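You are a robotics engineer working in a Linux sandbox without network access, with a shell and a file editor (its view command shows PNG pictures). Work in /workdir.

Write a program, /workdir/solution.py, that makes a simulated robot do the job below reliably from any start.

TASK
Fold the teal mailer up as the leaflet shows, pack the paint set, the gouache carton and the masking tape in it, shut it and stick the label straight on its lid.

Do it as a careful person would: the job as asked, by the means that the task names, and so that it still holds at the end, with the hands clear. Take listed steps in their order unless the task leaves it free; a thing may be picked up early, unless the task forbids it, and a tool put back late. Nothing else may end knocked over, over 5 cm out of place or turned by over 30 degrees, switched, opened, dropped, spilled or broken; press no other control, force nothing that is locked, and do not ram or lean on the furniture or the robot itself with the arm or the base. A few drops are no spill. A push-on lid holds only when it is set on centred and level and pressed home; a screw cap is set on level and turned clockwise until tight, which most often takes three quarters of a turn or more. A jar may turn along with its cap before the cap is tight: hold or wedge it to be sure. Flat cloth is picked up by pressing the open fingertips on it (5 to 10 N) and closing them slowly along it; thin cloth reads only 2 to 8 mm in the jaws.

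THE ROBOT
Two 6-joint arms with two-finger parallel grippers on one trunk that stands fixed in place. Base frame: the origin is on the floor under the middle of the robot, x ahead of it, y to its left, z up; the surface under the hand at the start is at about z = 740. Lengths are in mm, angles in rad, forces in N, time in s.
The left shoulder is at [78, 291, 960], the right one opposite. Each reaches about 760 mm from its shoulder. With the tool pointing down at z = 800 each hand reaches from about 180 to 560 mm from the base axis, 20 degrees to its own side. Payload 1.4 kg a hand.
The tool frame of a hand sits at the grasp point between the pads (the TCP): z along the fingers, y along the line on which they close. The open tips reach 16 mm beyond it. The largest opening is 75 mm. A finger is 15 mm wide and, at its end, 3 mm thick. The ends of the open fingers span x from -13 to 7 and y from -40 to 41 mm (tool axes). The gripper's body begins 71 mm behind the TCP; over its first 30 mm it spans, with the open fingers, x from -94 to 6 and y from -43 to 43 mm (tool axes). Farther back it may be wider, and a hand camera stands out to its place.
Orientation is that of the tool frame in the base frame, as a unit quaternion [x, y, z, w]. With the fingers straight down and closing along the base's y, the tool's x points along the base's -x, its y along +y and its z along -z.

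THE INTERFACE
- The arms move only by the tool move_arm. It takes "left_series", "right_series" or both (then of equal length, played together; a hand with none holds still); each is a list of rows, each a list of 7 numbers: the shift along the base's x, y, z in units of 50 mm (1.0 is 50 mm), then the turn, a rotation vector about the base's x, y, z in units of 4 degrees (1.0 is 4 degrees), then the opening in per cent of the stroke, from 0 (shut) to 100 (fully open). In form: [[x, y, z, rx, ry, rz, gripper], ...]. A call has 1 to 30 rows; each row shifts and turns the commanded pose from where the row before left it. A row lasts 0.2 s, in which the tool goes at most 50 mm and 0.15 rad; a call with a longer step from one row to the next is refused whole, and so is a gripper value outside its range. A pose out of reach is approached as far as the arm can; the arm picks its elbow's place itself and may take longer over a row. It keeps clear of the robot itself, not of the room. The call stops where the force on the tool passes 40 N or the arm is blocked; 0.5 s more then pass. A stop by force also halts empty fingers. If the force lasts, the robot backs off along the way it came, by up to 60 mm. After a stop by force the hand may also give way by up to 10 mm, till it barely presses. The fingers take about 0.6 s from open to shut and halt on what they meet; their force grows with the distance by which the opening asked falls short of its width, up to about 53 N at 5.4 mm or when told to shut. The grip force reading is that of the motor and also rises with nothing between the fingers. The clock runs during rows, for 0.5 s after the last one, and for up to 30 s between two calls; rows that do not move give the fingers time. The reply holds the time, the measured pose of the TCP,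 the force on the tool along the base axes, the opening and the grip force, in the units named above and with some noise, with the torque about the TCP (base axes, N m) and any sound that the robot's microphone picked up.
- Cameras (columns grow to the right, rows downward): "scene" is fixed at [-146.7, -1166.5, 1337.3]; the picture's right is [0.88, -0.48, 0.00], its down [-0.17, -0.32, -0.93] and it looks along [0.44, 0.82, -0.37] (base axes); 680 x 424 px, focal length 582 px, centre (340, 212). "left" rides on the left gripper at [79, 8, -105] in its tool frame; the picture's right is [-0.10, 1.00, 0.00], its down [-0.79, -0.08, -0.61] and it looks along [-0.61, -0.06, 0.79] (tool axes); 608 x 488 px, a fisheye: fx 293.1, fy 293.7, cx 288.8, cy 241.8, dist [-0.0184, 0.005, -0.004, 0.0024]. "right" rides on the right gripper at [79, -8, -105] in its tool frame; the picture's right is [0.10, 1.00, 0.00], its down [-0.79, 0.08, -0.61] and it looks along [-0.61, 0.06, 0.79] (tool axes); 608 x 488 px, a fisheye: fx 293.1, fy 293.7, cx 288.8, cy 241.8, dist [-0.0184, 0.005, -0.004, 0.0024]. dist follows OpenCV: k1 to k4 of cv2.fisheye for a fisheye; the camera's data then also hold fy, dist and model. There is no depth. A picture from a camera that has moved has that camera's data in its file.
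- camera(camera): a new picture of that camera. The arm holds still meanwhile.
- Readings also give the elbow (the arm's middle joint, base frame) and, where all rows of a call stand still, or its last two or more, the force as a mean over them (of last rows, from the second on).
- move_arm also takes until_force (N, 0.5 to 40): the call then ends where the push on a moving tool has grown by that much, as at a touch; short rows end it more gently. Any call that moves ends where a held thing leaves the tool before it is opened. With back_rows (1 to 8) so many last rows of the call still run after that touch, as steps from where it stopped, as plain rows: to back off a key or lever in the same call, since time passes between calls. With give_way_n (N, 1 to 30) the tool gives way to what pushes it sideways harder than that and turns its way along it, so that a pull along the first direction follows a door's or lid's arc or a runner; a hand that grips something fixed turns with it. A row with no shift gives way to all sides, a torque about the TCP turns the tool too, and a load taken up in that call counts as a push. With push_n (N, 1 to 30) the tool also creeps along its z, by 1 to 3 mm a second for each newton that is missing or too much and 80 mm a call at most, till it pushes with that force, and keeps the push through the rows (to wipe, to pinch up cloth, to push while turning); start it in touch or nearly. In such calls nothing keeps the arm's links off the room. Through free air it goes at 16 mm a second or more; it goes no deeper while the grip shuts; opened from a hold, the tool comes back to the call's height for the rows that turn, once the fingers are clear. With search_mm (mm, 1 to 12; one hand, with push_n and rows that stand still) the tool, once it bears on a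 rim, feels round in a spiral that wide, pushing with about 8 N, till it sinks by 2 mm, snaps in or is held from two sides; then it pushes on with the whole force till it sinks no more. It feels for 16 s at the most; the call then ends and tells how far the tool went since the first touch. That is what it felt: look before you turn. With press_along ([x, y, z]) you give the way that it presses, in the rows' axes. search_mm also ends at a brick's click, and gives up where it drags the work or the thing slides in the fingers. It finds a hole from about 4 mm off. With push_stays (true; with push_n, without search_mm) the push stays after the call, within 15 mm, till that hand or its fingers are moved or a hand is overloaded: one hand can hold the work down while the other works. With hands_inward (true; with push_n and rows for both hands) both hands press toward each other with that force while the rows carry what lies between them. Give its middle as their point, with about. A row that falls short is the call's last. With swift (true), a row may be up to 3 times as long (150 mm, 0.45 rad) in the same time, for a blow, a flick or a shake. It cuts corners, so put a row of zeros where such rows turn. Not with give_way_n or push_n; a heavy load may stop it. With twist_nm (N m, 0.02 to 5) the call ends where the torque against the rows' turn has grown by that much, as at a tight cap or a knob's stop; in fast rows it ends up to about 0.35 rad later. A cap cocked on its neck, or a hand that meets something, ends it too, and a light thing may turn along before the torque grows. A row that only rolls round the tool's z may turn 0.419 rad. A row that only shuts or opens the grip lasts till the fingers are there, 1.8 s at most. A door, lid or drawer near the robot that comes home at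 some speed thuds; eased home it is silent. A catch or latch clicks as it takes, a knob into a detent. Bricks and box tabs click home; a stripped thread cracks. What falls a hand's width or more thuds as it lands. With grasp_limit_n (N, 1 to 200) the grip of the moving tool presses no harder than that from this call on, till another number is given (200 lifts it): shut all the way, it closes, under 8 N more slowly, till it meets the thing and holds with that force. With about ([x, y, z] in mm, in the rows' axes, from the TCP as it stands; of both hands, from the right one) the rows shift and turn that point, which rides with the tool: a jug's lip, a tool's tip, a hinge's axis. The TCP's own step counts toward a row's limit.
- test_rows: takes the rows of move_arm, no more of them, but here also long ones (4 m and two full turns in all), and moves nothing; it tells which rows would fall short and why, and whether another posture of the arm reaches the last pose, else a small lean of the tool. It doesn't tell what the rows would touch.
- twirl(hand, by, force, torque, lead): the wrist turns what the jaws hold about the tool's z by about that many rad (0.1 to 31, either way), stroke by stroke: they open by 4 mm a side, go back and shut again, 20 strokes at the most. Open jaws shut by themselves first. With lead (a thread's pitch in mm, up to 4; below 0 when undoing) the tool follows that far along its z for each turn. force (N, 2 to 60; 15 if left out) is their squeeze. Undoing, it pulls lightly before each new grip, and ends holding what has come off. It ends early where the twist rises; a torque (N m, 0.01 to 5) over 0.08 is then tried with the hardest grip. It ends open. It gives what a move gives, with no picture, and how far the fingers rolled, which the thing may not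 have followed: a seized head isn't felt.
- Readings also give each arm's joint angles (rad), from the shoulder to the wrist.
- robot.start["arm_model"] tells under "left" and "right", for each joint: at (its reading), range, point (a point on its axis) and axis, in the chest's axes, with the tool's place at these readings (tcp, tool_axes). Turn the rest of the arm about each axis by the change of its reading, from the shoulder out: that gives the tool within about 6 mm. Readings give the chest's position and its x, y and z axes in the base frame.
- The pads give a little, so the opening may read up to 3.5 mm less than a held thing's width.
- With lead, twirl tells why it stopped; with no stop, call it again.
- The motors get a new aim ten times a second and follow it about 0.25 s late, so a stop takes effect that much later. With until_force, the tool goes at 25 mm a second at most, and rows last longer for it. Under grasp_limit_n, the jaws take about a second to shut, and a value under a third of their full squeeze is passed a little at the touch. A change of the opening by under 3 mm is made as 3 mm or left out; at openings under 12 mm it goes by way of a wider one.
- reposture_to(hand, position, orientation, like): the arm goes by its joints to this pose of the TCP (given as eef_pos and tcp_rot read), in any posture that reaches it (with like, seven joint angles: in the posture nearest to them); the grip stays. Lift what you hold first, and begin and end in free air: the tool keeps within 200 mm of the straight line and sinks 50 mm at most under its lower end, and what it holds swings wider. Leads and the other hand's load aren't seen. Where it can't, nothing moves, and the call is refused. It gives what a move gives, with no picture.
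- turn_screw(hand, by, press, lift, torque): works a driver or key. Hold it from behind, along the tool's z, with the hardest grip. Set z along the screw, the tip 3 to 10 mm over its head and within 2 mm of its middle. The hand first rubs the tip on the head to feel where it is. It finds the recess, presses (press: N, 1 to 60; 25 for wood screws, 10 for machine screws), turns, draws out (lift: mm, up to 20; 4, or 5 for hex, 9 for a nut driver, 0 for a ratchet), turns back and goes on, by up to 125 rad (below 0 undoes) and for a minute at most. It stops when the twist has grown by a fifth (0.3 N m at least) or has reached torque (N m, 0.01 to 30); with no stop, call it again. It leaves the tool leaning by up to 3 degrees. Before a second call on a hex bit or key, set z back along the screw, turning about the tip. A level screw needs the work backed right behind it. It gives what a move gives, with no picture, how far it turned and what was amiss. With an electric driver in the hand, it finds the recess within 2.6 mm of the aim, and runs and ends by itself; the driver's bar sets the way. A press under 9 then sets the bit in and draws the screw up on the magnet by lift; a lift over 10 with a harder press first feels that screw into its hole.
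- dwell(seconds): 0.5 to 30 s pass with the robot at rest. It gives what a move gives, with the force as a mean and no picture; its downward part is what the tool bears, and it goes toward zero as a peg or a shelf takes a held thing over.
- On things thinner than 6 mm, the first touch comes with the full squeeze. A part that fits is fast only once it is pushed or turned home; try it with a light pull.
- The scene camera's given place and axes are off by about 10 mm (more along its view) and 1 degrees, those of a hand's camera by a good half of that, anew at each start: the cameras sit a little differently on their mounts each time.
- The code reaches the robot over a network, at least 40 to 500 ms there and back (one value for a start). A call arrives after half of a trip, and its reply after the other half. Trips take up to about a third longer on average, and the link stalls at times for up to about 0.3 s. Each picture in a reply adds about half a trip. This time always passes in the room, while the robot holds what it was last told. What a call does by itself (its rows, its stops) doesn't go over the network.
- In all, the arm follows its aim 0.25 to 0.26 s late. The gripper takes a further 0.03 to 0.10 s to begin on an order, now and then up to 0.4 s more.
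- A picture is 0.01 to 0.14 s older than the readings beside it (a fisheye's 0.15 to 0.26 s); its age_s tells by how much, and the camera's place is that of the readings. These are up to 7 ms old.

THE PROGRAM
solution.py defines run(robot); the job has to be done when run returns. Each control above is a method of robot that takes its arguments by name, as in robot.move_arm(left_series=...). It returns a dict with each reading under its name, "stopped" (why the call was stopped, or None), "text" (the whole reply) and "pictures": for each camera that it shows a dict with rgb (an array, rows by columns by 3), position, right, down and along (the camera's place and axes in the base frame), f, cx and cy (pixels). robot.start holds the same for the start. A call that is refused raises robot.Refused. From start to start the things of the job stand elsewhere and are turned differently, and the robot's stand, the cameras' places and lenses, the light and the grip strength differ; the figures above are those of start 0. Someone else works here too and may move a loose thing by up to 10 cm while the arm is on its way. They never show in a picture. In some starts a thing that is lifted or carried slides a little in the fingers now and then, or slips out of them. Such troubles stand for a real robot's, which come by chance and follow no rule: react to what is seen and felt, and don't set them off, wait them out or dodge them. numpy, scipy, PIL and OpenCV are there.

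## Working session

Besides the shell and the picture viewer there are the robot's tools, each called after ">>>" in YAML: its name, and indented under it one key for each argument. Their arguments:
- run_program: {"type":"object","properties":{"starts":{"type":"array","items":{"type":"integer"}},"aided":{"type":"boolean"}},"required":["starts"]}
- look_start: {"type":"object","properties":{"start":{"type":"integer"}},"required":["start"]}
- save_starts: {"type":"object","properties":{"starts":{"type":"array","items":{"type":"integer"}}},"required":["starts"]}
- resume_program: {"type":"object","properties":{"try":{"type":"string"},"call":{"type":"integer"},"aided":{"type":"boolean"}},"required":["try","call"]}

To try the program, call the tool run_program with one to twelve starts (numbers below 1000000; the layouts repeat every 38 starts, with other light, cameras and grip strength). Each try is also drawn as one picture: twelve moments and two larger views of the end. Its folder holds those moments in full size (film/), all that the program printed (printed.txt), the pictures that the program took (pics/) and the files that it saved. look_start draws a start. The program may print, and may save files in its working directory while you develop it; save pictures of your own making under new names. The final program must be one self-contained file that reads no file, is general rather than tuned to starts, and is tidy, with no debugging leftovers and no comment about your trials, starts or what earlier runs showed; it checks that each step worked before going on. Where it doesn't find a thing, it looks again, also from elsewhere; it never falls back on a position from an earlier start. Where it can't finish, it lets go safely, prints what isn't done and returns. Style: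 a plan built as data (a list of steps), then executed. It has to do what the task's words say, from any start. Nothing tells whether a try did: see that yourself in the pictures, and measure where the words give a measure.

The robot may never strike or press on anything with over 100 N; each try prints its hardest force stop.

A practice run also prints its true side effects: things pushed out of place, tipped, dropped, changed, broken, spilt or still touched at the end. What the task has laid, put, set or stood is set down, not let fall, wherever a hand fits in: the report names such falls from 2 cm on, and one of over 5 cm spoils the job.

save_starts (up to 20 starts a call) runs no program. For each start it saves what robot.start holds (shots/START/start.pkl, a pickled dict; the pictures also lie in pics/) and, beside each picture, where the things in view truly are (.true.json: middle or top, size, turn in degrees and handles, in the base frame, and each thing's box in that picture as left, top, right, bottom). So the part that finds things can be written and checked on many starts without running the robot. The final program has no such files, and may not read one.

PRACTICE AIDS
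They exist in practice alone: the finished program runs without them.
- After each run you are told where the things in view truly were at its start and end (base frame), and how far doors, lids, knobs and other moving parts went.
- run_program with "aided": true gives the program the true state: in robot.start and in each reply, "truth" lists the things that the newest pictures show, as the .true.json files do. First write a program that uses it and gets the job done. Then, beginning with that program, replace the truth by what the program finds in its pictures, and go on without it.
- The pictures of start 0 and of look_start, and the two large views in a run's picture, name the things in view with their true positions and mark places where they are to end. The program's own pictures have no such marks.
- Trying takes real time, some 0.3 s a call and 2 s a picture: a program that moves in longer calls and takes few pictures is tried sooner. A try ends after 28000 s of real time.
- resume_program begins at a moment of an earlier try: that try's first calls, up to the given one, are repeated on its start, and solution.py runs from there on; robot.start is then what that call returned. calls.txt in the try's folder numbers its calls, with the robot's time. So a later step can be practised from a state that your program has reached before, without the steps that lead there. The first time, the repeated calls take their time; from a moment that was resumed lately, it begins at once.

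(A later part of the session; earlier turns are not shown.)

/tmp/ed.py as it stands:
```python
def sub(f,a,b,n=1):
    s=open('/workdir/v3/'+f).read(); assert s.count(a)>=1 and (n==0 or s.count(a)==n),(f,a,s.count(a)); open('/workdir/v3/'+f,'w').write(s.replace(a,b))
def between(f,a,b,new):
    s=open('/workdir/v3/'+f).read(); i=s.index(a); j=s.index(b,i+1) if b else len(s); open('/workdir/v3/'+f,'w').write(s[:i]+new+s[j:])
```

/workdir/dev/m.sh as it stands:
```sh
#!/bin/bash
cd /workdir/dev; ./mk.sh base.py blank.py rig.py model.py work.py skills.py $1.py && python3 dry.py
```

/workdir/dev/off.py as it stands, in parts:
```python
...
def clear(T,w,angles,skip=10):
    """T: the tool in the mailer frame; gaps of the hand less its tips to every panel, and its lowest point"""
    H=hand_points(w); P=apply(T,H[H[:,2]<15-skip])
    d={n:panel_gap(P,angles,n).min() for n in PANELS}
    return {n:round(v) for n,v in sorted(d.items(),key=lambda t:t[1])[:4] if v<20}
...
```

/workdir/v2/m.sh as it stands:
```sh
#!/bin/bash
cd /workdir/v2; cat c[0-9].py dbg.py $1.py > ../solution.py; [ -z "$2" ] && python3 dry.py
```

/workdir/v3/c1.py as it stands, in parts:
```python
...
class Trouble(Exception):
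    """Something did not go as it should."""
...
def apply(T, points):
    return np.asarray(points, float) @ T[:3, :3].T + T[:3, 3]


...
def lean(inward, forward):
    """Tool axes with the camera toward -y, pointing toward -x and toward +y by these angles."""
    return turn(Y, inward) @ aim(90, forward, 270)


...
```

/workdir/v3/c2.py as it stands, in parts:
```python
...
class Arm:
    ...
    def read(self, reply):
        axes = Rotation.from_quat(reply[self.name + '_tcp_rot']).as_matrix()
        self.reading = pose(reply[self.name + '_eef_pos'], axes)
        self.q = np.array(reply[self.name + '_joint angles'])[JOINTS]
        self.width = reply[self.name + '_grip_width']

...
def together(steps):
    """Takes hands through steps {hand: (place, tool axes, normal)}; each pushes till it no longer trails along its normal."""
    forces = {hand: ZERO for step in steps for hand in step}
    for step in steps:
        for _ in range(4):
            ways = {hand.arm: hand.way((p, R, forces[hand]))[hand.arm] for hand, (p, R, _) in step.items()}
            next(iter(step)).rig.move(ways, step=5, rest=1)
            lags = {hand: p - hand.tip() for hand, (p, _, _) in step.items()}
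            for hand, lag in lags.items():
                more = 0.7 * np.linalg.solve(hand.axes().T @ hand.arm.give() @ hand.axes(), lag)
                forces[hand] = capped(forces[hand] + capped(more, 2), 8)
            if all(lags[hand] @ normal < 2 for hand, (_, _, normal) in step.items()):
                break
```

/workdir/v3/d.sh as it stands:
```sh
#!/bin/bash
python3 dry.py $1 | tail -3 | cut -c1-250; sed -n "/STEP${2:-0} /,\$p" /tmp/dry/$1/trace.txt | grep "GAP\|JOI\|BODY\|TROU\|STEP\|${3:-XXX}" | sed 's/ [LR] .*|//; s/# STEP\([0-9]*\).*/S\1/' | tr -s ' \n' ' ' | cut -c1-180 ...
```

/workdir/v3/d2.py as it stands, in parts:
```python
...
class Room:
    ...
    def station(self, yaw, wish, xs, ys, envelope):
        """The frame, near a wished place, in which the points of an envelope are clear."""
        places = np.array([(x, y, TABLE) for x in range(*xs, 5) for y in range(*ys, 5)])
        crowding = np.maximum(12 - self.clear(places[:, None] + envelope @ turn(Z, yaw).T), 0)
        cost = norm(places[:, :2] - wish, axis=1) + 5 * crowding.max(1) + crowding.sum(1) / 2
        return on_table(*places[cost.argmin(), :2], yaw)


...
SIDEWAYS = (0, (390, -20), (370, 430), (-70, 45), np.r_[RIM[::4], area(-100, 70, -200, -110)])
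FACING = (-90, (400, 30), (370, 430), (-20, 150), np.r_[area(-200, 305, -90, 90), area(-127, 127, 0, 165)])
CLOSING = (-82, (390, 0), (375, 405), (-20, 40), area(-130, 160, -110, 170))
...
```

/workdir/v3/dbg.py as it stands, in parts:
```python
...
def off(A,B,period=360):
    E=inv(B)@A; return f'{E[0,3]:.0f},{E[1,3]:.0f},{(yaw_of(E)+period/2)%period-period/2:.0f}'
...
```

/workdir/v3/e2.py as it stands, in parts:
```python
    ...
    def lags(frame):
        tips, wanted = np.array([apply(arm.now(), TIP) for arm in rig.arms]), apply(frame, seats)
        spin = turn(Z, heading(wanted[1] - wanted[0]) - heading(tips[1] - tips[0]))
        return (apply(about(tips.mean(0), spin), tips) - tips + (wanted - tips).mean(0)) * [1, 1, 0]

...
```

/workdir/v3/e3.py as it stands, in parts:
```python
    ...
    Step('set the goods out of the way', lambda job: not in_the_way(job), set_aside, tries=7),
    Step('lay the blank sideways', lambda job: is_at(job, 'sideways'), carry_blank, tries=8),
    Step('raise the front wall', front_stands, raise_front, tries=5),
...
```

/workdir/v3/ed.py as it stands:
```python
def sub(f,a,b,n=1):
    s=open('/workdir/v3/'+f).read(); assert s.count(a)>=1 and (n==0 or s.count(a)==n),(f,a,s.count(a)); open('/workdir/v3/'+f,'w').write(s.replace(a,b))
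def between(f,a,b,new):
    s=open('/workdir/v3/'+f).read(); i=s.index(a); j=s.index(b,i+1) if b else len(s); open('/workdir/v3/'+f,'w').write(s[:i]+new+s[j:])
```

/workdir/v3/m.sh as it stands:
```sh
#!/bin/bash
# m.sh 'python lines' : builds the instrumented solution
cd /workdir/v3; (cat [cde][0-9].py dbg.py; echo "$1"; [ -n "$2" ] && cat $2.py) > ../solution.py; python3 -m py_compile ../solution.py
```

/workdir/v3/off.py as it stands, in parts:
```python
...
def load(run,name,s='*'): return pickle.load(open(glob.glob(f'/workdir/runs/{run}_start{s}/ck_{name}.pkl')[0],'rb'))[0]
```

```bash
cd /workdir/v3 && cat > /tmp/e.py <<'EOF'
from ed import *
sub('c2.py',"""            if all(lags[hand] @ normal < 2 for hand, (_, _, normal) in step.items()):
                break
""","""            worst = max(lags[hand] @ normal for hand, (_, _, normal) in step.items())
            if worst < 2:
                break
        if worst > 12:
            raise Trouble('a panel is caught')
""")
sub('e3.py',"carry_blank, tries=8","carry_blank, tries=12")
EOF
PYTHONPATH=. python3 /tmp/e.py; grep -n "together(" e*.py; sed -n 200,510p e2.py
```

```text
e3.py:69:    together([{hand: on_lid(angle, 70, 1)} for angle in (48, 56)])
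e3.py:72:    together([tucking(*stop) for stop in ((58, 88, 30), (60, 106, 30), (65, 110, 29), (70, 108, 26), (75, 104, 20))])
    hand.move(([-26, -121, 2], R, -3 * Z), ([-26, -107, 2], R, 5 * Y - 2 * Z), step=4, rest=1)
    hand.stroke([(*arc(crease, 270, angle, r), axes(angle)) for angle, r in (
        (15, 49), (30, 47), (45, 44), (65, 42), (85, 42), (105, 42), (122, 42), (136, 42), (146, 43), (155, 44), (163, 45))], 3, 18)
    hand.move(*[(arc(crease, 270, angle, 44)[0], axes(angle)) for angle in (150, 120, 95, 75)], ([-26, -100, 80], R), step=12)
    holder.withdraw(60)
    job.park(holder.arm)
    angles.update(dict.fromkeys(FRONT_EARS, -40), front=87)


def back_stands(job):
    job.sight(job.rig.right, *LID, 'front')
    return job.mailer.angles['back'] > 70


def raise_back(job):
    """The right hand holds the base down; the left one lifts flap, lid and back wall, and folds the wall far over."""
    (holder, hand), angles, crease = job.hands(1), job.mailer.angles, (0, 56.5)

    def axes(angle):
        return aim(270, np.interp(angle, [55, 120], [72, 45]), 180)

    holder.press((0, -21, BOARD), turn(X, 11) @ aim(0, 12, 180), (0, 2, -20))
    if angles['back'] < 24:
        R = aim(270, 35, 180)
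        if spot('flap', angles, 46, 0)[0][2] < 12:
            prise(hand, (0, 95), 90, 172.5, aim(270, 14, 180), 8.5, 34)
        hand.work_with(pad(R, 90, 40))
        hand.go(np.array([0, 280, 10]), R, 60, grip=40)
        hand.move(([0, 280, 5], R), ([0, 250, 5], R), step=5, rest=1)
        if hand.tip()[1] > 264:
            raise Trouble('the finger does not get under the flap')
        hand.move(*[(p, R, n) for p, n, _ in (arc(crease, 90, angle, r) for angle, r in (
            (5, 192), (15, 190), (30, 188), (45, 186), (60, 186), (75, 186), (88, 186)))], step=25, rest=5)
        hand.move(*[(arc(crease, 90, angle, r)[0], R) for angle, r in ((65, 190), (45, 195), (42, 250))], step=25)
    hand.work_with(TIP)
    hand.go(np.array([0, 290, 70]), axes(50), back=0, grip=0)
    hand.move(([0, 140, 28], axes(50)), (arc(crease, 90, 45, 46)[0], axes(50)), step=15)
    hand.stroke([(*arc(crease, 90, angle, 47), axes(angle)) for angle in (60, 75, 90, 105, 115, 125, 133, 140)], 3, 14)
    hand.wait(6)
    hand.move(*[(arc(crease, 90, angle, 44)[0], axes(angle)) for angle in (140, 120, 90, 65)],
              ([0, 150, 50], axes(55)), ([0, 260, 70], axes(55)), step=12)
    holder.withdraw(110)
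    job.park(hand.arm)
    angles.update(back=77, lid=-14, flap=0)


def hold_front(job, hand, over=110):
    """Pinches the front wall with the hand that comes from -x."""
    hand.pinch((-35, -58, 32), turn(X, 3) @ aim(0, 25, 180), 36, (0.8, 4.5), over)
    job.mailer.angles['front'] = 87


def leave_front(job, hand):
    p, R = hand.goal()
    hand.move((p, R), step=8)
    hand.move((p, R), grip=36, rest=3)
    hand.move((p + [-25, 0, 60], R), (p + [-110, 0, 70], R))
    job.stand_by(hand.arm)


def turn_to_face(job):
    """Turns the mailer by its front wall till that wall faces the robot."""
    _, hand = job.hands(1)
    job.park(job.rig.right)
    hold_front(job, hand, 260)
    hand.shove(job.stations['facing'])
    leave_front(job, hand)


def ears_in(job, side):
    ears = [('front ear', side), ('back ear', side)]
    job.sight(job.hands(side)[0].arm, *LID, 'front', *ears)
    return all(job.mailer.angles[ear] > 78 for ear in ears)


def fold_ear(job, hand, side, wall):
    angles, name, end = job.mailer.angles, wall + ' ear', 1 if wall == 'back' else -1
    first = min(angles[name, side], 50)

    def at(angle, force=0):
        p, n, _ = spot((name, 1), {**angles, (name, 1): angle}, 36, end * 84)
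        if wall == 'back':
            R = lean(np.interp(angle, [30, 160], [45, 25]), np.interp(angle, [60, 140], [30, 42]))
        else:
            R = lean(25, np.interp(angle, [-50, 40, 100, 155], [5, 18, 18, 0]))
        return p - n * np.interp(angle - first, [0, 60], [14, 6]), R, n * force

    p, R, _ = at(first - 20)
    hand.work_with(TIP)
    hand.go(p + ([40, 0, 0] if wall == 'back' else [0, -12, 0]), R, 110, back=0, grip=0)
    hand.move((p, R), *[at(angle, np.interp(angle, [0, 170], [1, 3])) for angle in np.linspace(first, 172, 8)],
              step=10, rest=12 if wall == 'back' else 2)
    p, R, _ = at(135)
    hand.move(at(172), at(135), (p + [10, 0, 45], R), step=12)
    angles[name, side] = 90


def fold_ears(job, side):
    """The far hand holds the front wall upright; the near one strokes both ears of its side in."""
    hand, holder = job.hands(side)
    hold_front(job, holder)
    holder.push(-15 * Z)
    job.sight(hand.arm, *LID)
    for wall in 'front', 'back':
        if job.mailer.angles[wall + ' ear', side] <= 78:
            fold_ear(job, hand, side, wall)
    job.stand_by(hand.arm)
    leave_front(job, holder)


def side_wall(side):
    return [(name, side) for name in ('outer', 'top', 'inner')]


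def wall_rolled(job, side):
    job.sight(job.hands(side)[0].arm, *LID, ('outer', side))
    return job.mailer.angles['outer', side] > 82


def hold_back_ear(job, hand, watcher):
    """Pins the mailer with the fingertips on its base and a back ear between them.

    A side wall rolls over only while the back wall is just short of upright. So the ear is first pulled down to its stop,
    and then gripped anew at such a height that the fingertips land a little before the ear would.
    """
    angles = job.mailer.angles

    def pulling(angle, force=0):
        p = spot(('back ear', 1), {'back': angle, ('back ear', 1): 90}, 31, 71.5)[0]
        return p * [0, 1, 1] + 90 * X, lean(0, np.interp(angle, [60, 90], [15, 32])), -force * Z

    def wall():
        job.sight(watcher.arm, *LID)
        return angles['back']

    p, R, _ = pulling(angles['back'])
    hand.work_with(TIP)
    hand.go(p + 4 * X, R, 110, back=50, grip=46)
    hand.move((p, R), grip=0, rest=7, grasp_limit_n=10)
    hand.move(pulling(angles['back'], 1), pulling((angles['back'] + 90) / 2, 5), pulling(90, 14), step=4, rest=1)
    hand.push(-4 * Z)
    wanted, seat, R = np.clip(wall() - 4.5, 85.5, 88.5), np.array([90, 25, 6.0]), lean(0, 19)
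    for _ in range(4):
        hand.push(-3 * Z)
        hand.push(-3 * Z, grip=14, rest=3)
        hand.move((seat, R, -4 * Z), step=4, rest=2)
        short, seat[2] = wanted - wall(), hand.tip()[2]
        aimed = height = seat[2] + 0.55 * max(short, 0)
        for _ in range(4):
            hand.move(([*seat[:2], aimed], R), rest=1)
            if hand.tip()[2] > height - 0.8:
                break
            aimed += 0.6 * (height - hand.tip()[2])
        hand.push(ZERO, grip=0, rest=4, grasp_limit_n=200)
        if not 0.8 < hand.arm.width < 5:
            raise Trouble('the back ear is not in the jaws')
        hand.move((seat, turn(X, short) @ R, -22 * Z), step=4, rest=1)
        if abs(wall() - wanted) < 3:
            break


def hold_side(hand, p=(90, -5, 28), R=lean(0, 25), force=12):
    """Pinches a finished side wall and presses it down."""
    hand.pinch(p, R, 38, (6.5, 13), back=50)
    hand.push(-force * Z)


def scoop_up(hand, holder):
    """The far hand tips the mailer, so that the near one gets under the flat side panel and raises it."""
    def scoop(outer, top, inner, tilt, force):
        edge, n, _ = spot(('inner', 1), dict(zip(side_wall(1), (outer, top, inner))), 53, -5)
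        slope = max(outer + top + inner, 99 - tilt)
        along = np.array([cos(slope), 0, sin(slope)])
        return edge - 20 * along - 3 * np.cross(along, Y), lean(tilt, 25), n * force

    (p, R), hold, tipped, low = holder.goal(), holder.arm.push, about(-93 * X, turn(Y, -5)), lean(42, 25)
    holder.move((apply(tipped, p), tipped[:3, :3] @ R, -5 * Z), step=8, rest=2)
    hand.go(np.array([222, -5, 16]), low, 110, back=20, grip=0)
    hand.move(([222, -5, 11], low), ([196, -5, 10], low), step=5, rest=1)
    hand.rig.move({**holder.way((p, R, hold + X)), **hand.way(scoop(10, 6, 4, 42, 0.7))}, step=6, rest=2)
    hand.move(*[scoop(*stop) for stop in (
        (22, 11, 6, 44, 1.2), (38, 15, 8, 46, 1.5), (55, 18, 8, 46, 1.5), (72, 20, 8, 44, 2), (88, 22, 9, 42, 2))], step=7, rest=2)


def fork(x, z, opening, tilt, inward, down):
    """A stop with the jaws astride a side wall and the inner fingertip at x and z."""
    middle = np.array([x, -5, z]) + opening / 2 * np.array([cos(tilt), 0, -sin(tilt)])
    return middle, lean(tilt, 28), -inward * X - down * Z, opening


def draw_down(hand):
    """Squeezes a rolled wall just so hard that its tabs stand over their slots, and draws it down till they click."""
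    R = lean(0, 28)
    for squeeze in 24, 32, 20:
        hand.move(([90, -5, 17], R), step=4)
        hand.move(([90, -5, 17], R), grip=0, rest=7, grasp_limit_n=squeeze)
        hand.move(([90, -5, 9], R, -24 * Z), rest=4)
        hand.move(([90, -5, 11], R), rest=2)
        if hand.rig.clicks:
            break
        hand.move(([90, -5, 11], R), grip=16, rest=3)
    hand.let_go(34, 70)


def roll_wall(job, side):
    """One finger backs the outer wall while the other rolls the inner wall over; then they draw it down till it clicks."""
    (hand, holder), angles = job.hands(side), job.mailer.angles
    anchor, _ = job.hands(-side)
    if angles['outer', -side] > 80:
        hold_side(anchor)
        job.sight(hand.arm, *LID)
    else:
        job.sight(anchor.arm, *LID)
        hold_back_ear(job, anchor, hand)
    hand.work_with(TIP)
    scoop_up(hand, holder)
    job.rig.clicks = 0
    for stop in ((70, 80, 45, 36, 2, 1), (58, 68, 53, 32, 2.5, 2), (52, 58, 48, 24, 3, 3), (53, 45, 43, 14, 3, 4),
                 (57, 33, 38, 6, 3, 4), (63, 22, 32, 2, 3, 4), (68, 13, 30, 0, 2, 3)):
        hand.move(fork(*stop), step=5, rest=1)
        if hand.tip()[2] > hand.goal()[0][2] + 25:
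            hand.move(fork(70, 85, 45, 36, 0, 0), fork(150, 110, 45, 36, 0, 0), step=10)
            raise Trouble('the inner wall does not roll over')
    draw_down(hand)
    job.stand_by(hand.arm)
    holder.let_go(34, 70)
    job.stand_by(holder.arm)
    angles.update(zip(side_wall(side), (90, 82, 98)), back=89, front=89)
    angles['front ear', side] = angles['back ear', side] = 90


def latch_wall(job, side):
    hand, _ = job.hands(side)
    hand.go(np.array([89, -5, 17]), lean(0, 28), back=65, grip=38)
    draw_down(hand)


def move_tray(job):
    """Slides the tray by a side wall to where it is to be packed and shut."""
    hand, _ = job.hands(1)
    hold_side(hand, force=1)
    hand.shove(job.stations['closing'])
    hand.let_go(38, 60)


def on_flap(angles, lid, flap):
    """The pinch on the tuck flap, for the hand that comes from -x, with the lid and the flap at these angles."""
    p, n, _ = spot('flap', {**angles, 'lid': lid, 'flap': flap}, 18, -30)
    return p + n * BOARD / 2, turn(X, max(angles['back'] + lid + flap - 90, 0)) @ aim(0, 25, 180)


def hold_flap(job, hand, x):
    """Pinches the tuck flap from above, stands the lid nearly upright and draws the tray to a distance from the robot."""
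    angles, station = job.mailer.angles, job.stations['closing']
    hand.pinch(*on_flap(angles, angles['lid'], angles['flap']), 60, (0.8, 4.5), 260, 50)
    angles.update(back=90, lid=-8, flap=8)
    job.mailer.frame = on_table(x, station[1, 3], yaw_of(station))
    hand.move(on_flap(angles, -8, 8), step=8, rest=1)


def wing_in(job, side):
    job.sight(job.hands(side)[0].arm, 'lid', 'flap', ('wing', side))
    return job.mailer.angles['wing', side] > 82


def fold_wing(job, side):
    """The far hand holds the lid by its flap; the near one strokes the wing far over."""
    (hand, holder), angles = job.hands(side), job.mailer.angles

    def at(angle):
        p, n, up = spot(('wing', 1), {**angles, ('wing', 1): angle}, 35, 177.7)
        R = lean(np.interp(angle, [30, 160], [40, 28]), np.interp(angle, [20, 140], [15, 42]))
        return p - n * np.interp(angle, [0, 60, 130, 170], [10, 4, 4, 0]), n, up, R

    hold_flap(job, holder, 375)
    holder.push(-12 * spot('lid', angles, 50, 0)[2])
    job.sight(hand.arm, 'lid', 'flap')
    p, n, _, R = at(0)
    hand.work_with(TIP)
    hand.go(p - n * 12 + 40 * X, R, 150, back=0, grip=0)
    hand.move((p - n * 12, R))
    hand.stroke([at(angle) for angle in (10, 35, 60, 85, 110, 130, 150)], 2, 3)
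    (p, _, _, R), (end, n, _, axes) = at(85), at(168)
    hand.move(*[(end, axes, 2.5 * n)] * 2, *[at(angle)[::3] for angle in (150, 120, 85)], (p + [50, -10, 20], R), step=12)
    job.stand_by(hand.arm)
    holder.let_go(40, 60)
    job.stand_by(holder.arm)
    angles.update({('wing', side): 93, 'lid': -12, 'flap': 5})


def fold_flap(job):
    """The left hand holds the tray; the right one lays the lid back and folds the flap far over."""
    (holder, hand), angles = job.hands(-1), job.mailer.angles
    job.sight(hand.arm, 'lid', 'flap')
    hold_flap(job, hand, 394)
    job.sight(holder.arm, 'lid', 'flap')
    hold = np.array([90, -28, 40]), lean(1, 31)
    hold_side(holder, *hold, force=1)
    job.mailer.frame = shifted(job.mailer.frame, 18 * X)
    job.rig.move({**holder.way((*hold, -8 * Z)), **hand.way(on_flap(angles, -20, 45))}, step=8)
    for bends in (-40, 85), (-55, 115), (-65, 135), (-70, 150):
        hand.move(on_flap(angles, *bends), step=12)
    hand.wait(10)
    if hand.arm.width < 0.8:
        raise Trouble('the flap slipped out of the jaws')
    hand.move(on_flap(angles, -55, 115), on_flap(angles, -40, 90), step=12, rest=1)
    hand.let_go(40, 70)
    job.stand_by(hand.arm)
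    holder.let_go(36, 50)
    job.stand_by(holder.arm)
    angles.update(lid=-37, flap=88)
```

```bash
cd /workdir/v3 && ./m.sh 'GIVE_UP=3' && (./d.sh 8 > /tmp/a.txt & ./d.sh 10 > /tmp/b.txt; wait; cat /tmp/a.txt /tmp/b.txt)
```

```text
0@0 1@0 2@13x3 3@49x2 4@81 5@112 6@147 7@160 8@179 9@198 10@264x0 11@264 12@296x0 13@296 14@308 15@331 16@354 17@380 18@399 19@414 20@429 21@456 22@485x0 END 495 t1016  
 S0 S1 S2 S3 S4 S5 S6 S7 S8 S9 S10 S11 S12 S13 S14 S15 S16 S17 S18 S19 S20 S21 S22 

0@0 1@0 2@13x2 3@37 4@54 5@85 6@120 7@133 8@152 9@171 10@237x0 11@237 12@269x0 13@269 14@281 15@304 16@327 17@353 18@372 19@387 20@402 21@429 22@458x0 END 468 t964  
 S0 S1 S2 S3 S4 S5 S6 S7 S8 159 lHIT FEl:3@9 lBODY5 S9 S10 S11 259 lHIT FEl:0@0 lBODY-4 260 lHIT FEl:0@0 lBODY4 S12 S13 S14 S15 S16 S17 S18 S19 S20 S21 443 GAP27/-1 444 GAP27/9 445 GAP21/7 446 GAP22/7 448 GAP44/5 S22 
```

```bash
cd /workdir/v3 && cat > /tmp/t.py <<'EOF'
exec(open('/workdir/v3/off.py').read())
for S in range(38):
    fs=[f for f in sorted(glob.glob('/workdir/runs/*/ck_2.0.pkl')) if int(f.split('/')[-2].split('start')[1])%38==S]
    if not fs: print(S,'-',end='; '); continue
    try: j=pickle.load(open(fs[-1],'rb'))[0]
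    except Exception as e: print(S,'x',end='; '); continue
    o=[]
    for needs in (SIDEWAYS,FACING,FACING[:2]+((385,430),)+FACING[3:],CLOSING):
        F=j.room.station(*needs); c=j.room.clear(apply(F,needs[-1])); o.append('%d,%d c%d%s'%(*F[:2,3],c.min(),needs[-1][c.argmin()][:2].round() if c.min()<5 else ''))
    print('\n',S,fs[-1].split('/')[-2][:3],'edge',j.room.edge,*o,sep=' | ',end='')
EOF
python3 /tmp/t.py; grep -n "BODY" /workdir/runs/149_start33/trace.txt | cut -c1-220
```

```text
 | 0 | 145 | edge | 310.0 | 390,-20 c134 | 400,30 c98 | 400,30 c98 | 390,0 c170
 | 1 | 149 | edge | 270.0 | 390,-20 c106 | 400,30 c55 | 400,30 c55 | 390,0 c892 -; 
 | 3 | 149 | edge | 210.0 | 390,-20 c27 | 400,30 c60 | 400,30 c60 | 390,0 c54
 | 4 | 149 | edge | 165.0 | 370,5 c13 | 400,120 c12 | 400,120 c12 | 390,0 c35
 | 5 | 149 | edge | 220.0 | 390,-20 c65 | 400,35 c15 | 400,35 c15 | 390,0 c92
 | 6 | 149 | edge | 260.0 | 390,-20 c67 | 400,30 c100 | 400,30 c100 | 390,0 c102
 | 7 | 149 | edge | 210.0 | 390,-20 c35 | 395,60 c11 | 395,60 c11 | 390,0 c48
 | 8 | 149 | edge | 160.0 | 370,-35 c11 | 400,30 c20 | 400,30 c20 | 390,0 c249 -; 
 | 10 | 149 | edge | 220.0 | 400,40 c10 | 395,145 c9 | 395,145 c9 | 385,10 c13
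 | 11 | 138 | edge | 260.0 | 390,-20 c25 | 400,75 c15 | 400,75 c15 | 390,0 c8912 -; 
 | 13 | 145 | edge | 210.0 | 390,-20 c87 | 400,30 c70 | 400,30 c70 | 390,0 c8814 -; 15 -; 16 -; 17 -; 18 -; 19 -; 20 -; 21 -; 
 | 22 | 149 | edge | 210.0 | 390,-20 c75 | 400,30 c20 | 400,30 c20 | 390,0 c8623 -; 24 -; 
 | 25 | 149 | edge | 210.0 | 390,-20 c37 | 400,30 c60 | 400,30 c60 | 390,0 c71
 | 26 | 149 | edge | 310.0 | 390,-20 c87 | 400,30 c51 | 400,30 c51 | 390,0 c9527 -; 28 -; 29 -; 30 -; 31 -; 32 -; 
 | 33 | 149 | edge | 170.0 | 395,15 c11 | 370,110 c0[305.  90.] | 385,90 c-12[-127.  165.] | 390,0 c4134 -; 35 -; 36 -; 37 -; 62:70 L 315,-19,66 e0,-1,-1 w75 |  lBODY-5
64:72 L 315,-17,35 e2,0,-0 w75 |  lBODY-6
65:73 L 315,-17,7 e2,1,-0 w75 |  lBODY-6
66:74 L 314,-18,5 e1,-0,-2 w48 |  lBODY-6
67:75 L 313,-18,43 e-0,-1,-2 w49 |  lBODY-6
68:76 L 312,-19,45 e0,0,0 w26 |  lBODY-6 STOP stopped in row 1 (left hand): the held thing left the tool; the commanded p
69:77 L 312,-19,45 e-0,0,0 w14 |  lBODY-4
70:78 L 312,-19,45 e-0,0,0 w39 |  lBODY-4
71:79 L 290,-38,92 e-1,0,-0 w39 |  lBODY-4
77:85 L 314,-17,68 e1,1,1 w75 |  lBODY-5
79:87 L 315,-16,36 e2,1,1 w75 |  lBODY-6
80:88 L 314,-17,8 e1,1,1 w75 |  lBODY-7
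81:89 L 313,-18,6 e-0,-1,-1 w48 |  lBODY-7
82:90 L 312,-19,44 e-1,-1,-1 w48 |  lBODY-6
83:91 L 427,-335,45 e1,1,-0 w48 |  lBODY-6
237:235 R 93,-109,26 e-1,-0,-0 w0 !FEr |  rBODY-23
238:236 R 58,-44,30 e3,2,1 f-0,-3,-0 w0 | FEr=172 rBODY-17
258:254 L -93,-112,28 e1,-4,-28 w0 |  lBODY-19 STOP the left arm is held back by the robot itselfrow 11 (row 11: the arm would meet the robot's body; short by 5.0 mm and 0.0 rad)
259:255 L -94,-113,29 e-0,-2,-5 w0 |  lBODY-21 SHORT
260:256 L -94,-115,30 e-0,-3,-5 w0 |  lBODY-21
261:257 L -117,-117,84 e-0,-1,-0 w0 |  lBODY-21
262:258 L -224,-103,205 e0,-0,-0 w0 | @=(373,106,742,-91,0) lBODY3
275:271 L -94,-110,27 e0,-1,0 w0 !FEl |  lBODY-15
276:272 L -58,-44,30 e-2,1,0 f0,-3,-0 w0 | FEl=172 lBODY-9
322:316 R 88,-4,10 e-2,1,1 f0,0,-24 w9 !Or,Tr,FEr | Tr=82 Ir=99 rBODY-3 heard: click, click
323:317 R 88,-3,8 e-2,2,-3 w9 !Or,Tr,Ir | @=(379,107,742,-90,0) rBODY4
357:350 L -86,-1,20 e4,4,9 f0,0,-17 w9 !FEl,Tl,Ol | Tl=77 Il=104 lBODY-23 SHORT
358:351 L -89,-3,19 e1,2,8 w9 !Ol,Tl,Il | Il=103 lBODY2
362:355 L -85,1,21 e5,6,10 f0,0,-17 w9 !FEl,Tl,Ol | @=(379,111,741,-90,0) lBODY-23 SHORT
363:356 L -88,-1,20 e2,4,9 w9 !Ol,Tl,FEl |  lBODY2
454:439 L -92,-54,83 e-1,0,0 w38 | fl=10 fr=90 @=(385,3,743,-83,1) lBODY-5
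455:440 L -91,-30,40 e-1,-2,-0 w38 |  lBODY-5
457:442 L -90,-29,40 e-0,-1,0 f0,0,-1 w9 !Tl,Il,Ol |  lBODY5
458:443 L -89,-36,40 e1,-8,-0 f0,0,-8 w9 !Tl,Il R 31,79,175 e1,-8,-1 w2 !fl | li=-18 fl=41 @=(396,1,741,-83,0) lBODY5
```

```bash
cd /workdir/v3 && cat > /tmp/e.py <<'EOF'
from ed import *
sub('e2.py',"    R = lean(0, 28)\n    for squeeze","    R = lean(0, 23)\n    for squeeze")
sub('e2.py',"np.array([89, -5, 17]), lean(0, 28)","np.array([89, -5, 17]), lean(0, 23)")
sub('e2.py',"[5, 18, 18, 0]","[-2, 18, 18, 0]")
sub('d2.py',"FACING = (-90, (400, 30), (370, 430)","FACING = (-90, (400, 30), (380, 430)")
EOF
PYTHONPATH=. python3 /tmp/e.py; ./m.sh 'GIVE_UP=3' && (./d.sh 33 > /tmp/a.txt & ./d.sh 10 > /tmp/b.txt; wait; cat /tmp/a.txt /tmp/b.txt;./d.sh 22 > /tmp/a.txt & ./d.sh 26 > /tmp/b.txt; wait; cat /tmp/a.txt /tmp/b.txt)
```

```text
0@0 1@0 2@13x2 3@37x2 4@66 5@97 6@132 7@145 8@164 9@183 10@249x0 11@249 12@281x0 13@281 14@293 15@316 16@339 17@365 18@384 19@399 20@414 21@441 22@470x0 END 480 t990  
 S0 S1 S2 S3 S4 S5 S6 S7 S8 S9 S10 S11 271 lHIT FEl:0@0 lBODY3 S12 S13 S14 S15 S16 S17 S18 S19 S20 S21 S22 

0@0 1@0 2@13x2 3@37 4@54 5@85 6@120 7@133 8@152 9@171 10@237x0 11@237 12@269x0 13@269 14@281 15@304 16@327 17@353 18@372 19@387 20@402 21@429 22@458x0 END 468 t963  
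 S0 S1 S2 S3 S4 S5 S6 S7 S8 S9 S10 S11 S12 S13 S14 S15 S16 S17 S18 S19 S20 S21 443 GAP27/-1 444 GAP27/9 445 GAP21/7 446 GAP22/7 448 GAP44/5 S22 

0@0 1@0 2@13x2 3@37x2 4@67 5@98 6@133 7@146 8@165 9@184 10@250x0 11@250 12@282x0 13@282 14@294 15@317 16@340 17@366 18@385 19@400 20@415 21@442 22@471x0 END 481 t993  
 S0 S1 S2 S3 S4 S5 S6 S7 S8 S9 S10 S11 S12 S13 S14 S15 S16 S17 S18 S19 S20 S21 S22 

0@0 1@0 2@13 3@25x3 4@59 5@90 6@125 7@138 8@157 9@176 10@242x0 11@242 12@274x0 13@274 14@286 15@309 16@332 17@358 18@377 19@392 20@407 21@434 22@463x0 END 473 t994  
 S0 S1 S2 S3 S4 S5 S6 S7 S8 S9 S10 S11 S12 S13 S14 S15 S16 S17 S18 S19 S20 S21 S22 
```

>>> run_program:
  starts: [46,48,64,41,2,9,15,16,21,27,34,35]
  aided: true

```text
start 46: the program ran to its end; ended at 1170 s after 497 calls; force stops 0; side effects: none; picture: runs/150_start46/film.png
truly, at the start (base frame, mm): teal mailer middle [345.0, -65.0, 741.0], turned 175.0 degrees; paint set middle [210.0, 134.0, 750.0], turned -29.0 degrees; teal mailer inside top [345.0, -69.0, 743.0], turned 175.0 degrees; gouache carton middle [405.0, 235.0, 751.0], turned 52.0 degrees; masking tape middle [410.0, 116.0, 749.0], turned -66.0 degrees; label middle [319.0, -498.0, 815.0], turned -65.0 degrees; teal mailer right front ear middle [238.0, 27.0, 741.0], turned to -0.0 degrees (shut 90.0, open 0.0); teal mailer back wall middle [338.0, -149.0, 741.0], turned to -0.0 degrees (shut 90.0, open 0.0); teal mailer front wall middle [352.0, 18.0, 741.0], turned to 0.0 degrees (shut 90.0, open 0.0); teal mailer right back ear middle [224.0, -138.0, 741.0], turned to 0.0 degrees (shut 90.0, open 0.0); teal mailer lid middle [331.0, -231.0, 741.0], turned to -0.0 degrees (shut 90.0, open 0.0); teal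 mailer right lid wing middle [229.0, -223.0, 741.0], turned to 0.0 degrees (shut 90.0, open 0.0); teal mailer right outer wall middle [224.0, -55.0, 741.0], turned to -0.0 degrees (shut 90.0, open 0.0); teal mailer right wall top middle [194.0, -52.0, 741.0], turned to -0.0 degrees (shut 90.0, open 0.0); teal mailer right inner wall middle [164.0, -49.0, 741.0], turned to -0.0 degrees (shut 90.0, open 0.0); teal mailer left back ear middle [452.0, -158.0, 741.0], turned to 0.0 degrees (shut 90.0, open 0.0)
truly, at the end (base frame, mm): teal mailer middle [406.0, 1.0, 741.0], turned -79.0 degrees; paint set middle [388.0, 37.0, 753.0], turned -79.0 degrees; teal mailer inside top [410.0, 2.0, 743.0], turned -79.0 degrees; gouache carton middle [446.0, 10.0, 754.0], turned -80.0 degrees; masking tape middle [467.0, 336.0, 749.0], turned -86.0 degrees; label middle [319.0, -498.0, 815.0], turned -65.0 degrees; teal mailer right wall top middle [423.0, -88.0, 797.0], turned to 81.9 degrees (shut 90.0, open 0.0); teal mailer right lid wing middle [494.0, -67.0, 854.0], turned to 86.9 degrees (shut 90.0, open 0.0); teal mailer right front ear middle [391.0, -94.0, 768.0], turned to 89.5 degrees (shut 90.0, open 0.0); teal mailer right outer wall middle [424.0, -91.0, 769.0], turned to 89.5 degrees (shut 90.0, open 0.0); teal mailer right inner wall middle [422.0, -84.0, 770.0], turned to 97.3 degrees (shut 90.0, open 0.0); teal mailer right back ear middle [454.0, -82.0, 768.0], turned to 89.5 degrees (shut 90.0, open 0.0); teal mailer tuck flap middle [506.0, 20.0, 900.0], turned to 88.2 degrees (shut 90.0, open 0.0); teal mailer lid middle [494.0, 17.0, 841.0], turned to -34.8 degrees (shut 90.0, open 0.0); teal mailer front wall middle [350.0, -10.0, 769.0], turned to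 89.0 degrees (shut 90.0, open 0.0); teal mailer back wall middle [462.0, 11.0, 769.0], turned to 89.2 degrees (shut 90.0, open 0.0)
truly, parts that move: teal mailer right front ear turns from 90 (shut) to 0 (open) degrees: -0 at the start, -77.5 to 172 on the way, 89.5 at the end; teal mailer back wall turns from 90 (shut) to 0 (open) degrees: -0 at the start, -0 to 137.6 on the way, 89.2 at the end; teal mailer front wall turns from 90 (shut) to 0 (open) degrees: 0 at the start, 0 to 160.8 on the way, 89 at the end; teal mailer right back ear turns from 90 (shut) to 0 (open) degrees: 0 at the start, -6.1 to 158.4 on the way, 89.5 at the end; teal mailer lid turns from 90 (shut) to 0 (open) degrees: -0 at the start, -62.6 to 36 on the way, -34.8 at the end; teal mailer right lid wing turns from 90 (shut) to 0 (open) degrees: 0 at the start, 0 to 156.8 on the way, 86.9 at the end; teal mailer right outer wall turns from 90 (shut) to 0 (open) degrees: -0 at the start, -0.6 to 90.5 on the way, 89.5 at the end; teal mailer right wall top turns from 90 (shut) to 0 (open) degrees: -0 at the start, -0 to 98.9 on the way, 81.9 at the end
0@0 1@41 2@54x3 3@90x2 4@121 5@155 6@192 7@205 8@224 9@243 10@289x0 11@289 12@326x0 13@326 14@338 15@361 16@384 17@411 pack the paint set: the paint set does not stay in place
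pack the paint set: the paint set does not stay in place
18@429x3 FAILED pack the paint set
END 497 t1169 FEr=90 ba=89 fr=89 BEr=90 li=-35 Wr=87 Or=90 Tr=82 Ir=97 BEl=90 fl=88 Wl=88 Ol=90 FEl=90 Tl=83 Il=96 @=(406,1,741,-79,0) paint=-39,-11,0,z13,t0 gouac=-1,41,-1,z14,t0 maski=-317,124,-7,z9,t0 label=473,-181,14,z75,t0

start 48: the program ran to its end; ended at 1495 s after 610 calls; force stops 1, the hardest at 40 N; side effects: pc label is still touched; picture: runs/150_start48/film.png
truly, at the start (base frame, mm): teal mailer middle [508.0, 29.0, 741.0], turned 75.0 degrees; paint set middle [276.0, 386.0, 750.0], turned 109.0 degrees; teal mailer inside top [504.0, 30.0, 743.0], turned 75.0 degrees; gouache carton middle [385.0, 503.0, 751.0], turned 176.0 degrees; masking tape middle [407.0, 302.0, 749.0], turned -173.0 degrees; label middle [358.0, -238.0, 815.0], turned -122.0 degrees; teal mailer right lid wing middle [373.0, 171.0, 741.0], turned to 0.0 degrees (shut 90.0, open 0.0); teal mailer left lid wing middle [319.0, -25.0, 741.0], turned to 0.0 degrees (shut 90.0, open 0.0); teal mailer tuck flap middle [271.0, 93.0, 741.0], turned to -0.0 degrees (shut 90.0, open 0.0); teal mailer lid middle [347.0, 73.0, 741.0], turned to -0.0 degrees (shut 90.0, open 0.0); teal mailer right back ear middle [458.0, 161.0, 741.0], turned to 0.0 degrees (shut 90.0, open 0.0); teal mailer left back ear middle [398.0, -60.0, 741.0], turned to 0.0 degrees (shut 90.0, open 0.0); teal mailer back wall middle [427.0, 51.0, 741.0], turned to -0.0 degrees (shut 90.0, open 0.0); teal mailer right inner wall middle [556.0, 204.0, 741.0], turned to 0.0 degrees (shut 90.0, open 0.0); teal mailer right wall top middle [548.0, 175.0, 741.0], turned to 0.0 degrees (shut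 90.0, open 0.0); teal mailer left outer wall middle [476.0, -88.0, 741.0], turned to -0.0 degrees (shut 90.0, open 0.0)
truly, at the end (base frame, mm): label middle [263.0, -330.0, 916.0], turned 179.0 degrees; teal mailer left wall top middle [388.0, 93.0, 797.0], turned to 81.5 degrees (shut 90.0, open 0.0); teal mailer left outer wall middle [388.0, 96.0, 769.0], turned to 89.6 degrees (shut 90.0, open 0.0); teal mailer left lid wing middle [389.0, 85.0, 774.0], turned to 88.9 degrees (shut 90.0, open 0.0); teal mailer left inner wall middle [389.0, 89.0, 770.0], turned to 97.6 degrees (shut 90.0, open 0.0); label feeder middle [400.0, -265.0, 777.0], turned -122.0 degrees; teal mailer lid middle [396.0, 3.0, 794.0], turned to 90.8 degrees (shut 90.0, open 0.0); teal mailer tuck flap middle [342.0, -1.0, 768.0], turned to 88.8 degrees (shut 90.0, open 0.0); teal mailer front wall middle [339.0, -1.0, 769.0], turned to 89.1 degrees (shut 90.0, open 0.0); teal mailer back wall middle [451.0, 7.0, 769.0], turned to 91.3 degrees (shut 90.0, open 0.0); sienna watercolour pan middle [343.0, -558.0, 752.0], turned -91.0 degrees; teal mailer right wall top middle [403.0, -87.0, 797.0], turned to 81.3 degrees (shut 90.0, open 0.0); teal mailer right lid wing middle [402.0, -79.0, 774.0], turned to 88.9 degrees (shut 90.0, open 0.0); teal mailer right inner wall middle [402.0, -83.0, 771.0], turned to 97.9 degrees (shut 90.0, open 0.0); teal mailer right outer wall middle [403.0, -90.0, 769.0], turned to 89.6 degrees (shut 90.0, open 0.0); lime watercolour pan middle [407.0, -557.0, 752.0], turned -84.0 degrees
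truly, parts that move: teal mailer right lid wing turns from 90 (shut) to 0 (open) degrees: 0 at the start, 0 to 154.7 on the way, 88.9 at the end; teal mailer left lid wing turns from 90 (shut) to 0 (open) degrees: 0 at the start, 0 to 163.2 on the way, 88.9 at the end; teal mailer tuck flap turns from 90 (shut) to 0 (open) degrees: -0 at the start, -1.5 to 147.1 on the way, 88.8 at the end; teal mailer lid turns from 90 (shut) to 0 (open) degrees: -0 at the start, -62.1 to 91.1 on the way, 90.8 at the end; teal mailer right back ear turns from 90 (shut) to 0 (open) degrees: 0 at the start, -3.9 to 159.8 on the way, 89.5 at the end; teal mailer left back ear turns from 90 (shut) to 0 (open) degrees: 0 at the start, -3.9 to 172 on the way, 89.5 at the end; teal mailer back wall turns from 90 (shut) to 0 (open) degrees: -0 at the start, -0.1 to 136.5 on the way, 91.3 at the end; teal mailer right inner wall turns from 90 (shut) to 0 (open) degrees: 0 at the start, 0 to 109.6 on the way, 97.9 at the end
0@0 1@41 2@54x2 3@78x4 4@125 5@159 6@195 7@208 8@227 raise and roll the right wall: stopped in row 3 (right hand): the force on the tool passed its limit at 40 N (the readings are from after the stop); the commanded pose is now the measured one
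9@246x2 10@330x0 11@330 12@362x0 13@362 14@374 15@397 16@420 17@448 18@466 19@481 20@496 stick the label on: the left arm is held back by the robot itself
stick the label on: not to be seen: label
stick the label on: not to be seen: label
21@539x3 FAILED stick the label on
END 610 t1495 Wr=89 Wl=89 fl=89 li=91 BEr=90 BEl=90 ba=91 Ir=98 Tr=81 Ol=90 Or=90 fr=89 Tl=82 FEl=90 Il=98 FEr=90 @=(395,3,741,-85,0) paint=-33,-9,-3,z13,t0 gouac=-1,41,0,z14,t0 maski=42,-10,-7,z12,t0 label=320,-161,84,z176,t90

start 64: the program ran to its end; ended at 1291 s after 551 calls; force stops 0; side effects: none; picture: runs/150_start64/film.png
truly, at the start (base frame, mm): teal mailer middle [486.0, -39.0, 741.0], turned -107.0 degrees; paint set middle [378.0, 361.0, 750.0], turned -163.0 degrees; teal mailer inside top [489.0, -40.0, 743.0], turned -107.0 degrees; gouache carton middle [594.0, 361.0, 751.0], turned -177.0 degrees; masking tape middle [369.0, 265.0, 749.0], turned -149.0 degrees; label middle [578.0, -307.0, 815.0], turned -95.0 degrees; teal mailer left front ear middle [440.0, 95.0, 741.0], turned to -0.0 degrees (shut 90.0, open 0.0); teal mailer left inner wall middle [538.0, 136.0, 741.0], turned to 0.0 degrees (shut 90.0, open 0.0); teal mailer left wall top middle [529.0, 107.0, 741.0], turned to 0.0 degrees (shut 90.0, open 0.0); teal mailer left outer wall middle [521.0, 77.0, 741.0], turned to -0.0 degrees (shut 90.0, open 0.0); teal mailer front wall middle [405.0, -14.0, 741.0], turned to 0.0 degrees (shut 90.0, open 0.0); sienna watercolour pan middle [443.0, -558.0, 752.0], turned -91.0 degrees; rose watercolour pan middle [443.0, -604.0, 752.0], turned -90.0 degrees; teal mailer left back ear middle [598.0, 47.0, 741.0], turned to 0.0 degrees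 (shut 90.0, open 0.0); lime watercolour pan middle [507.0, -557.0, 752.0], turned -84.0 degrees; teal mailer right inner wall middle [433.0, -213.0, 741.0], turned to 0.0 degrees (shut 90.0, open 0.0)
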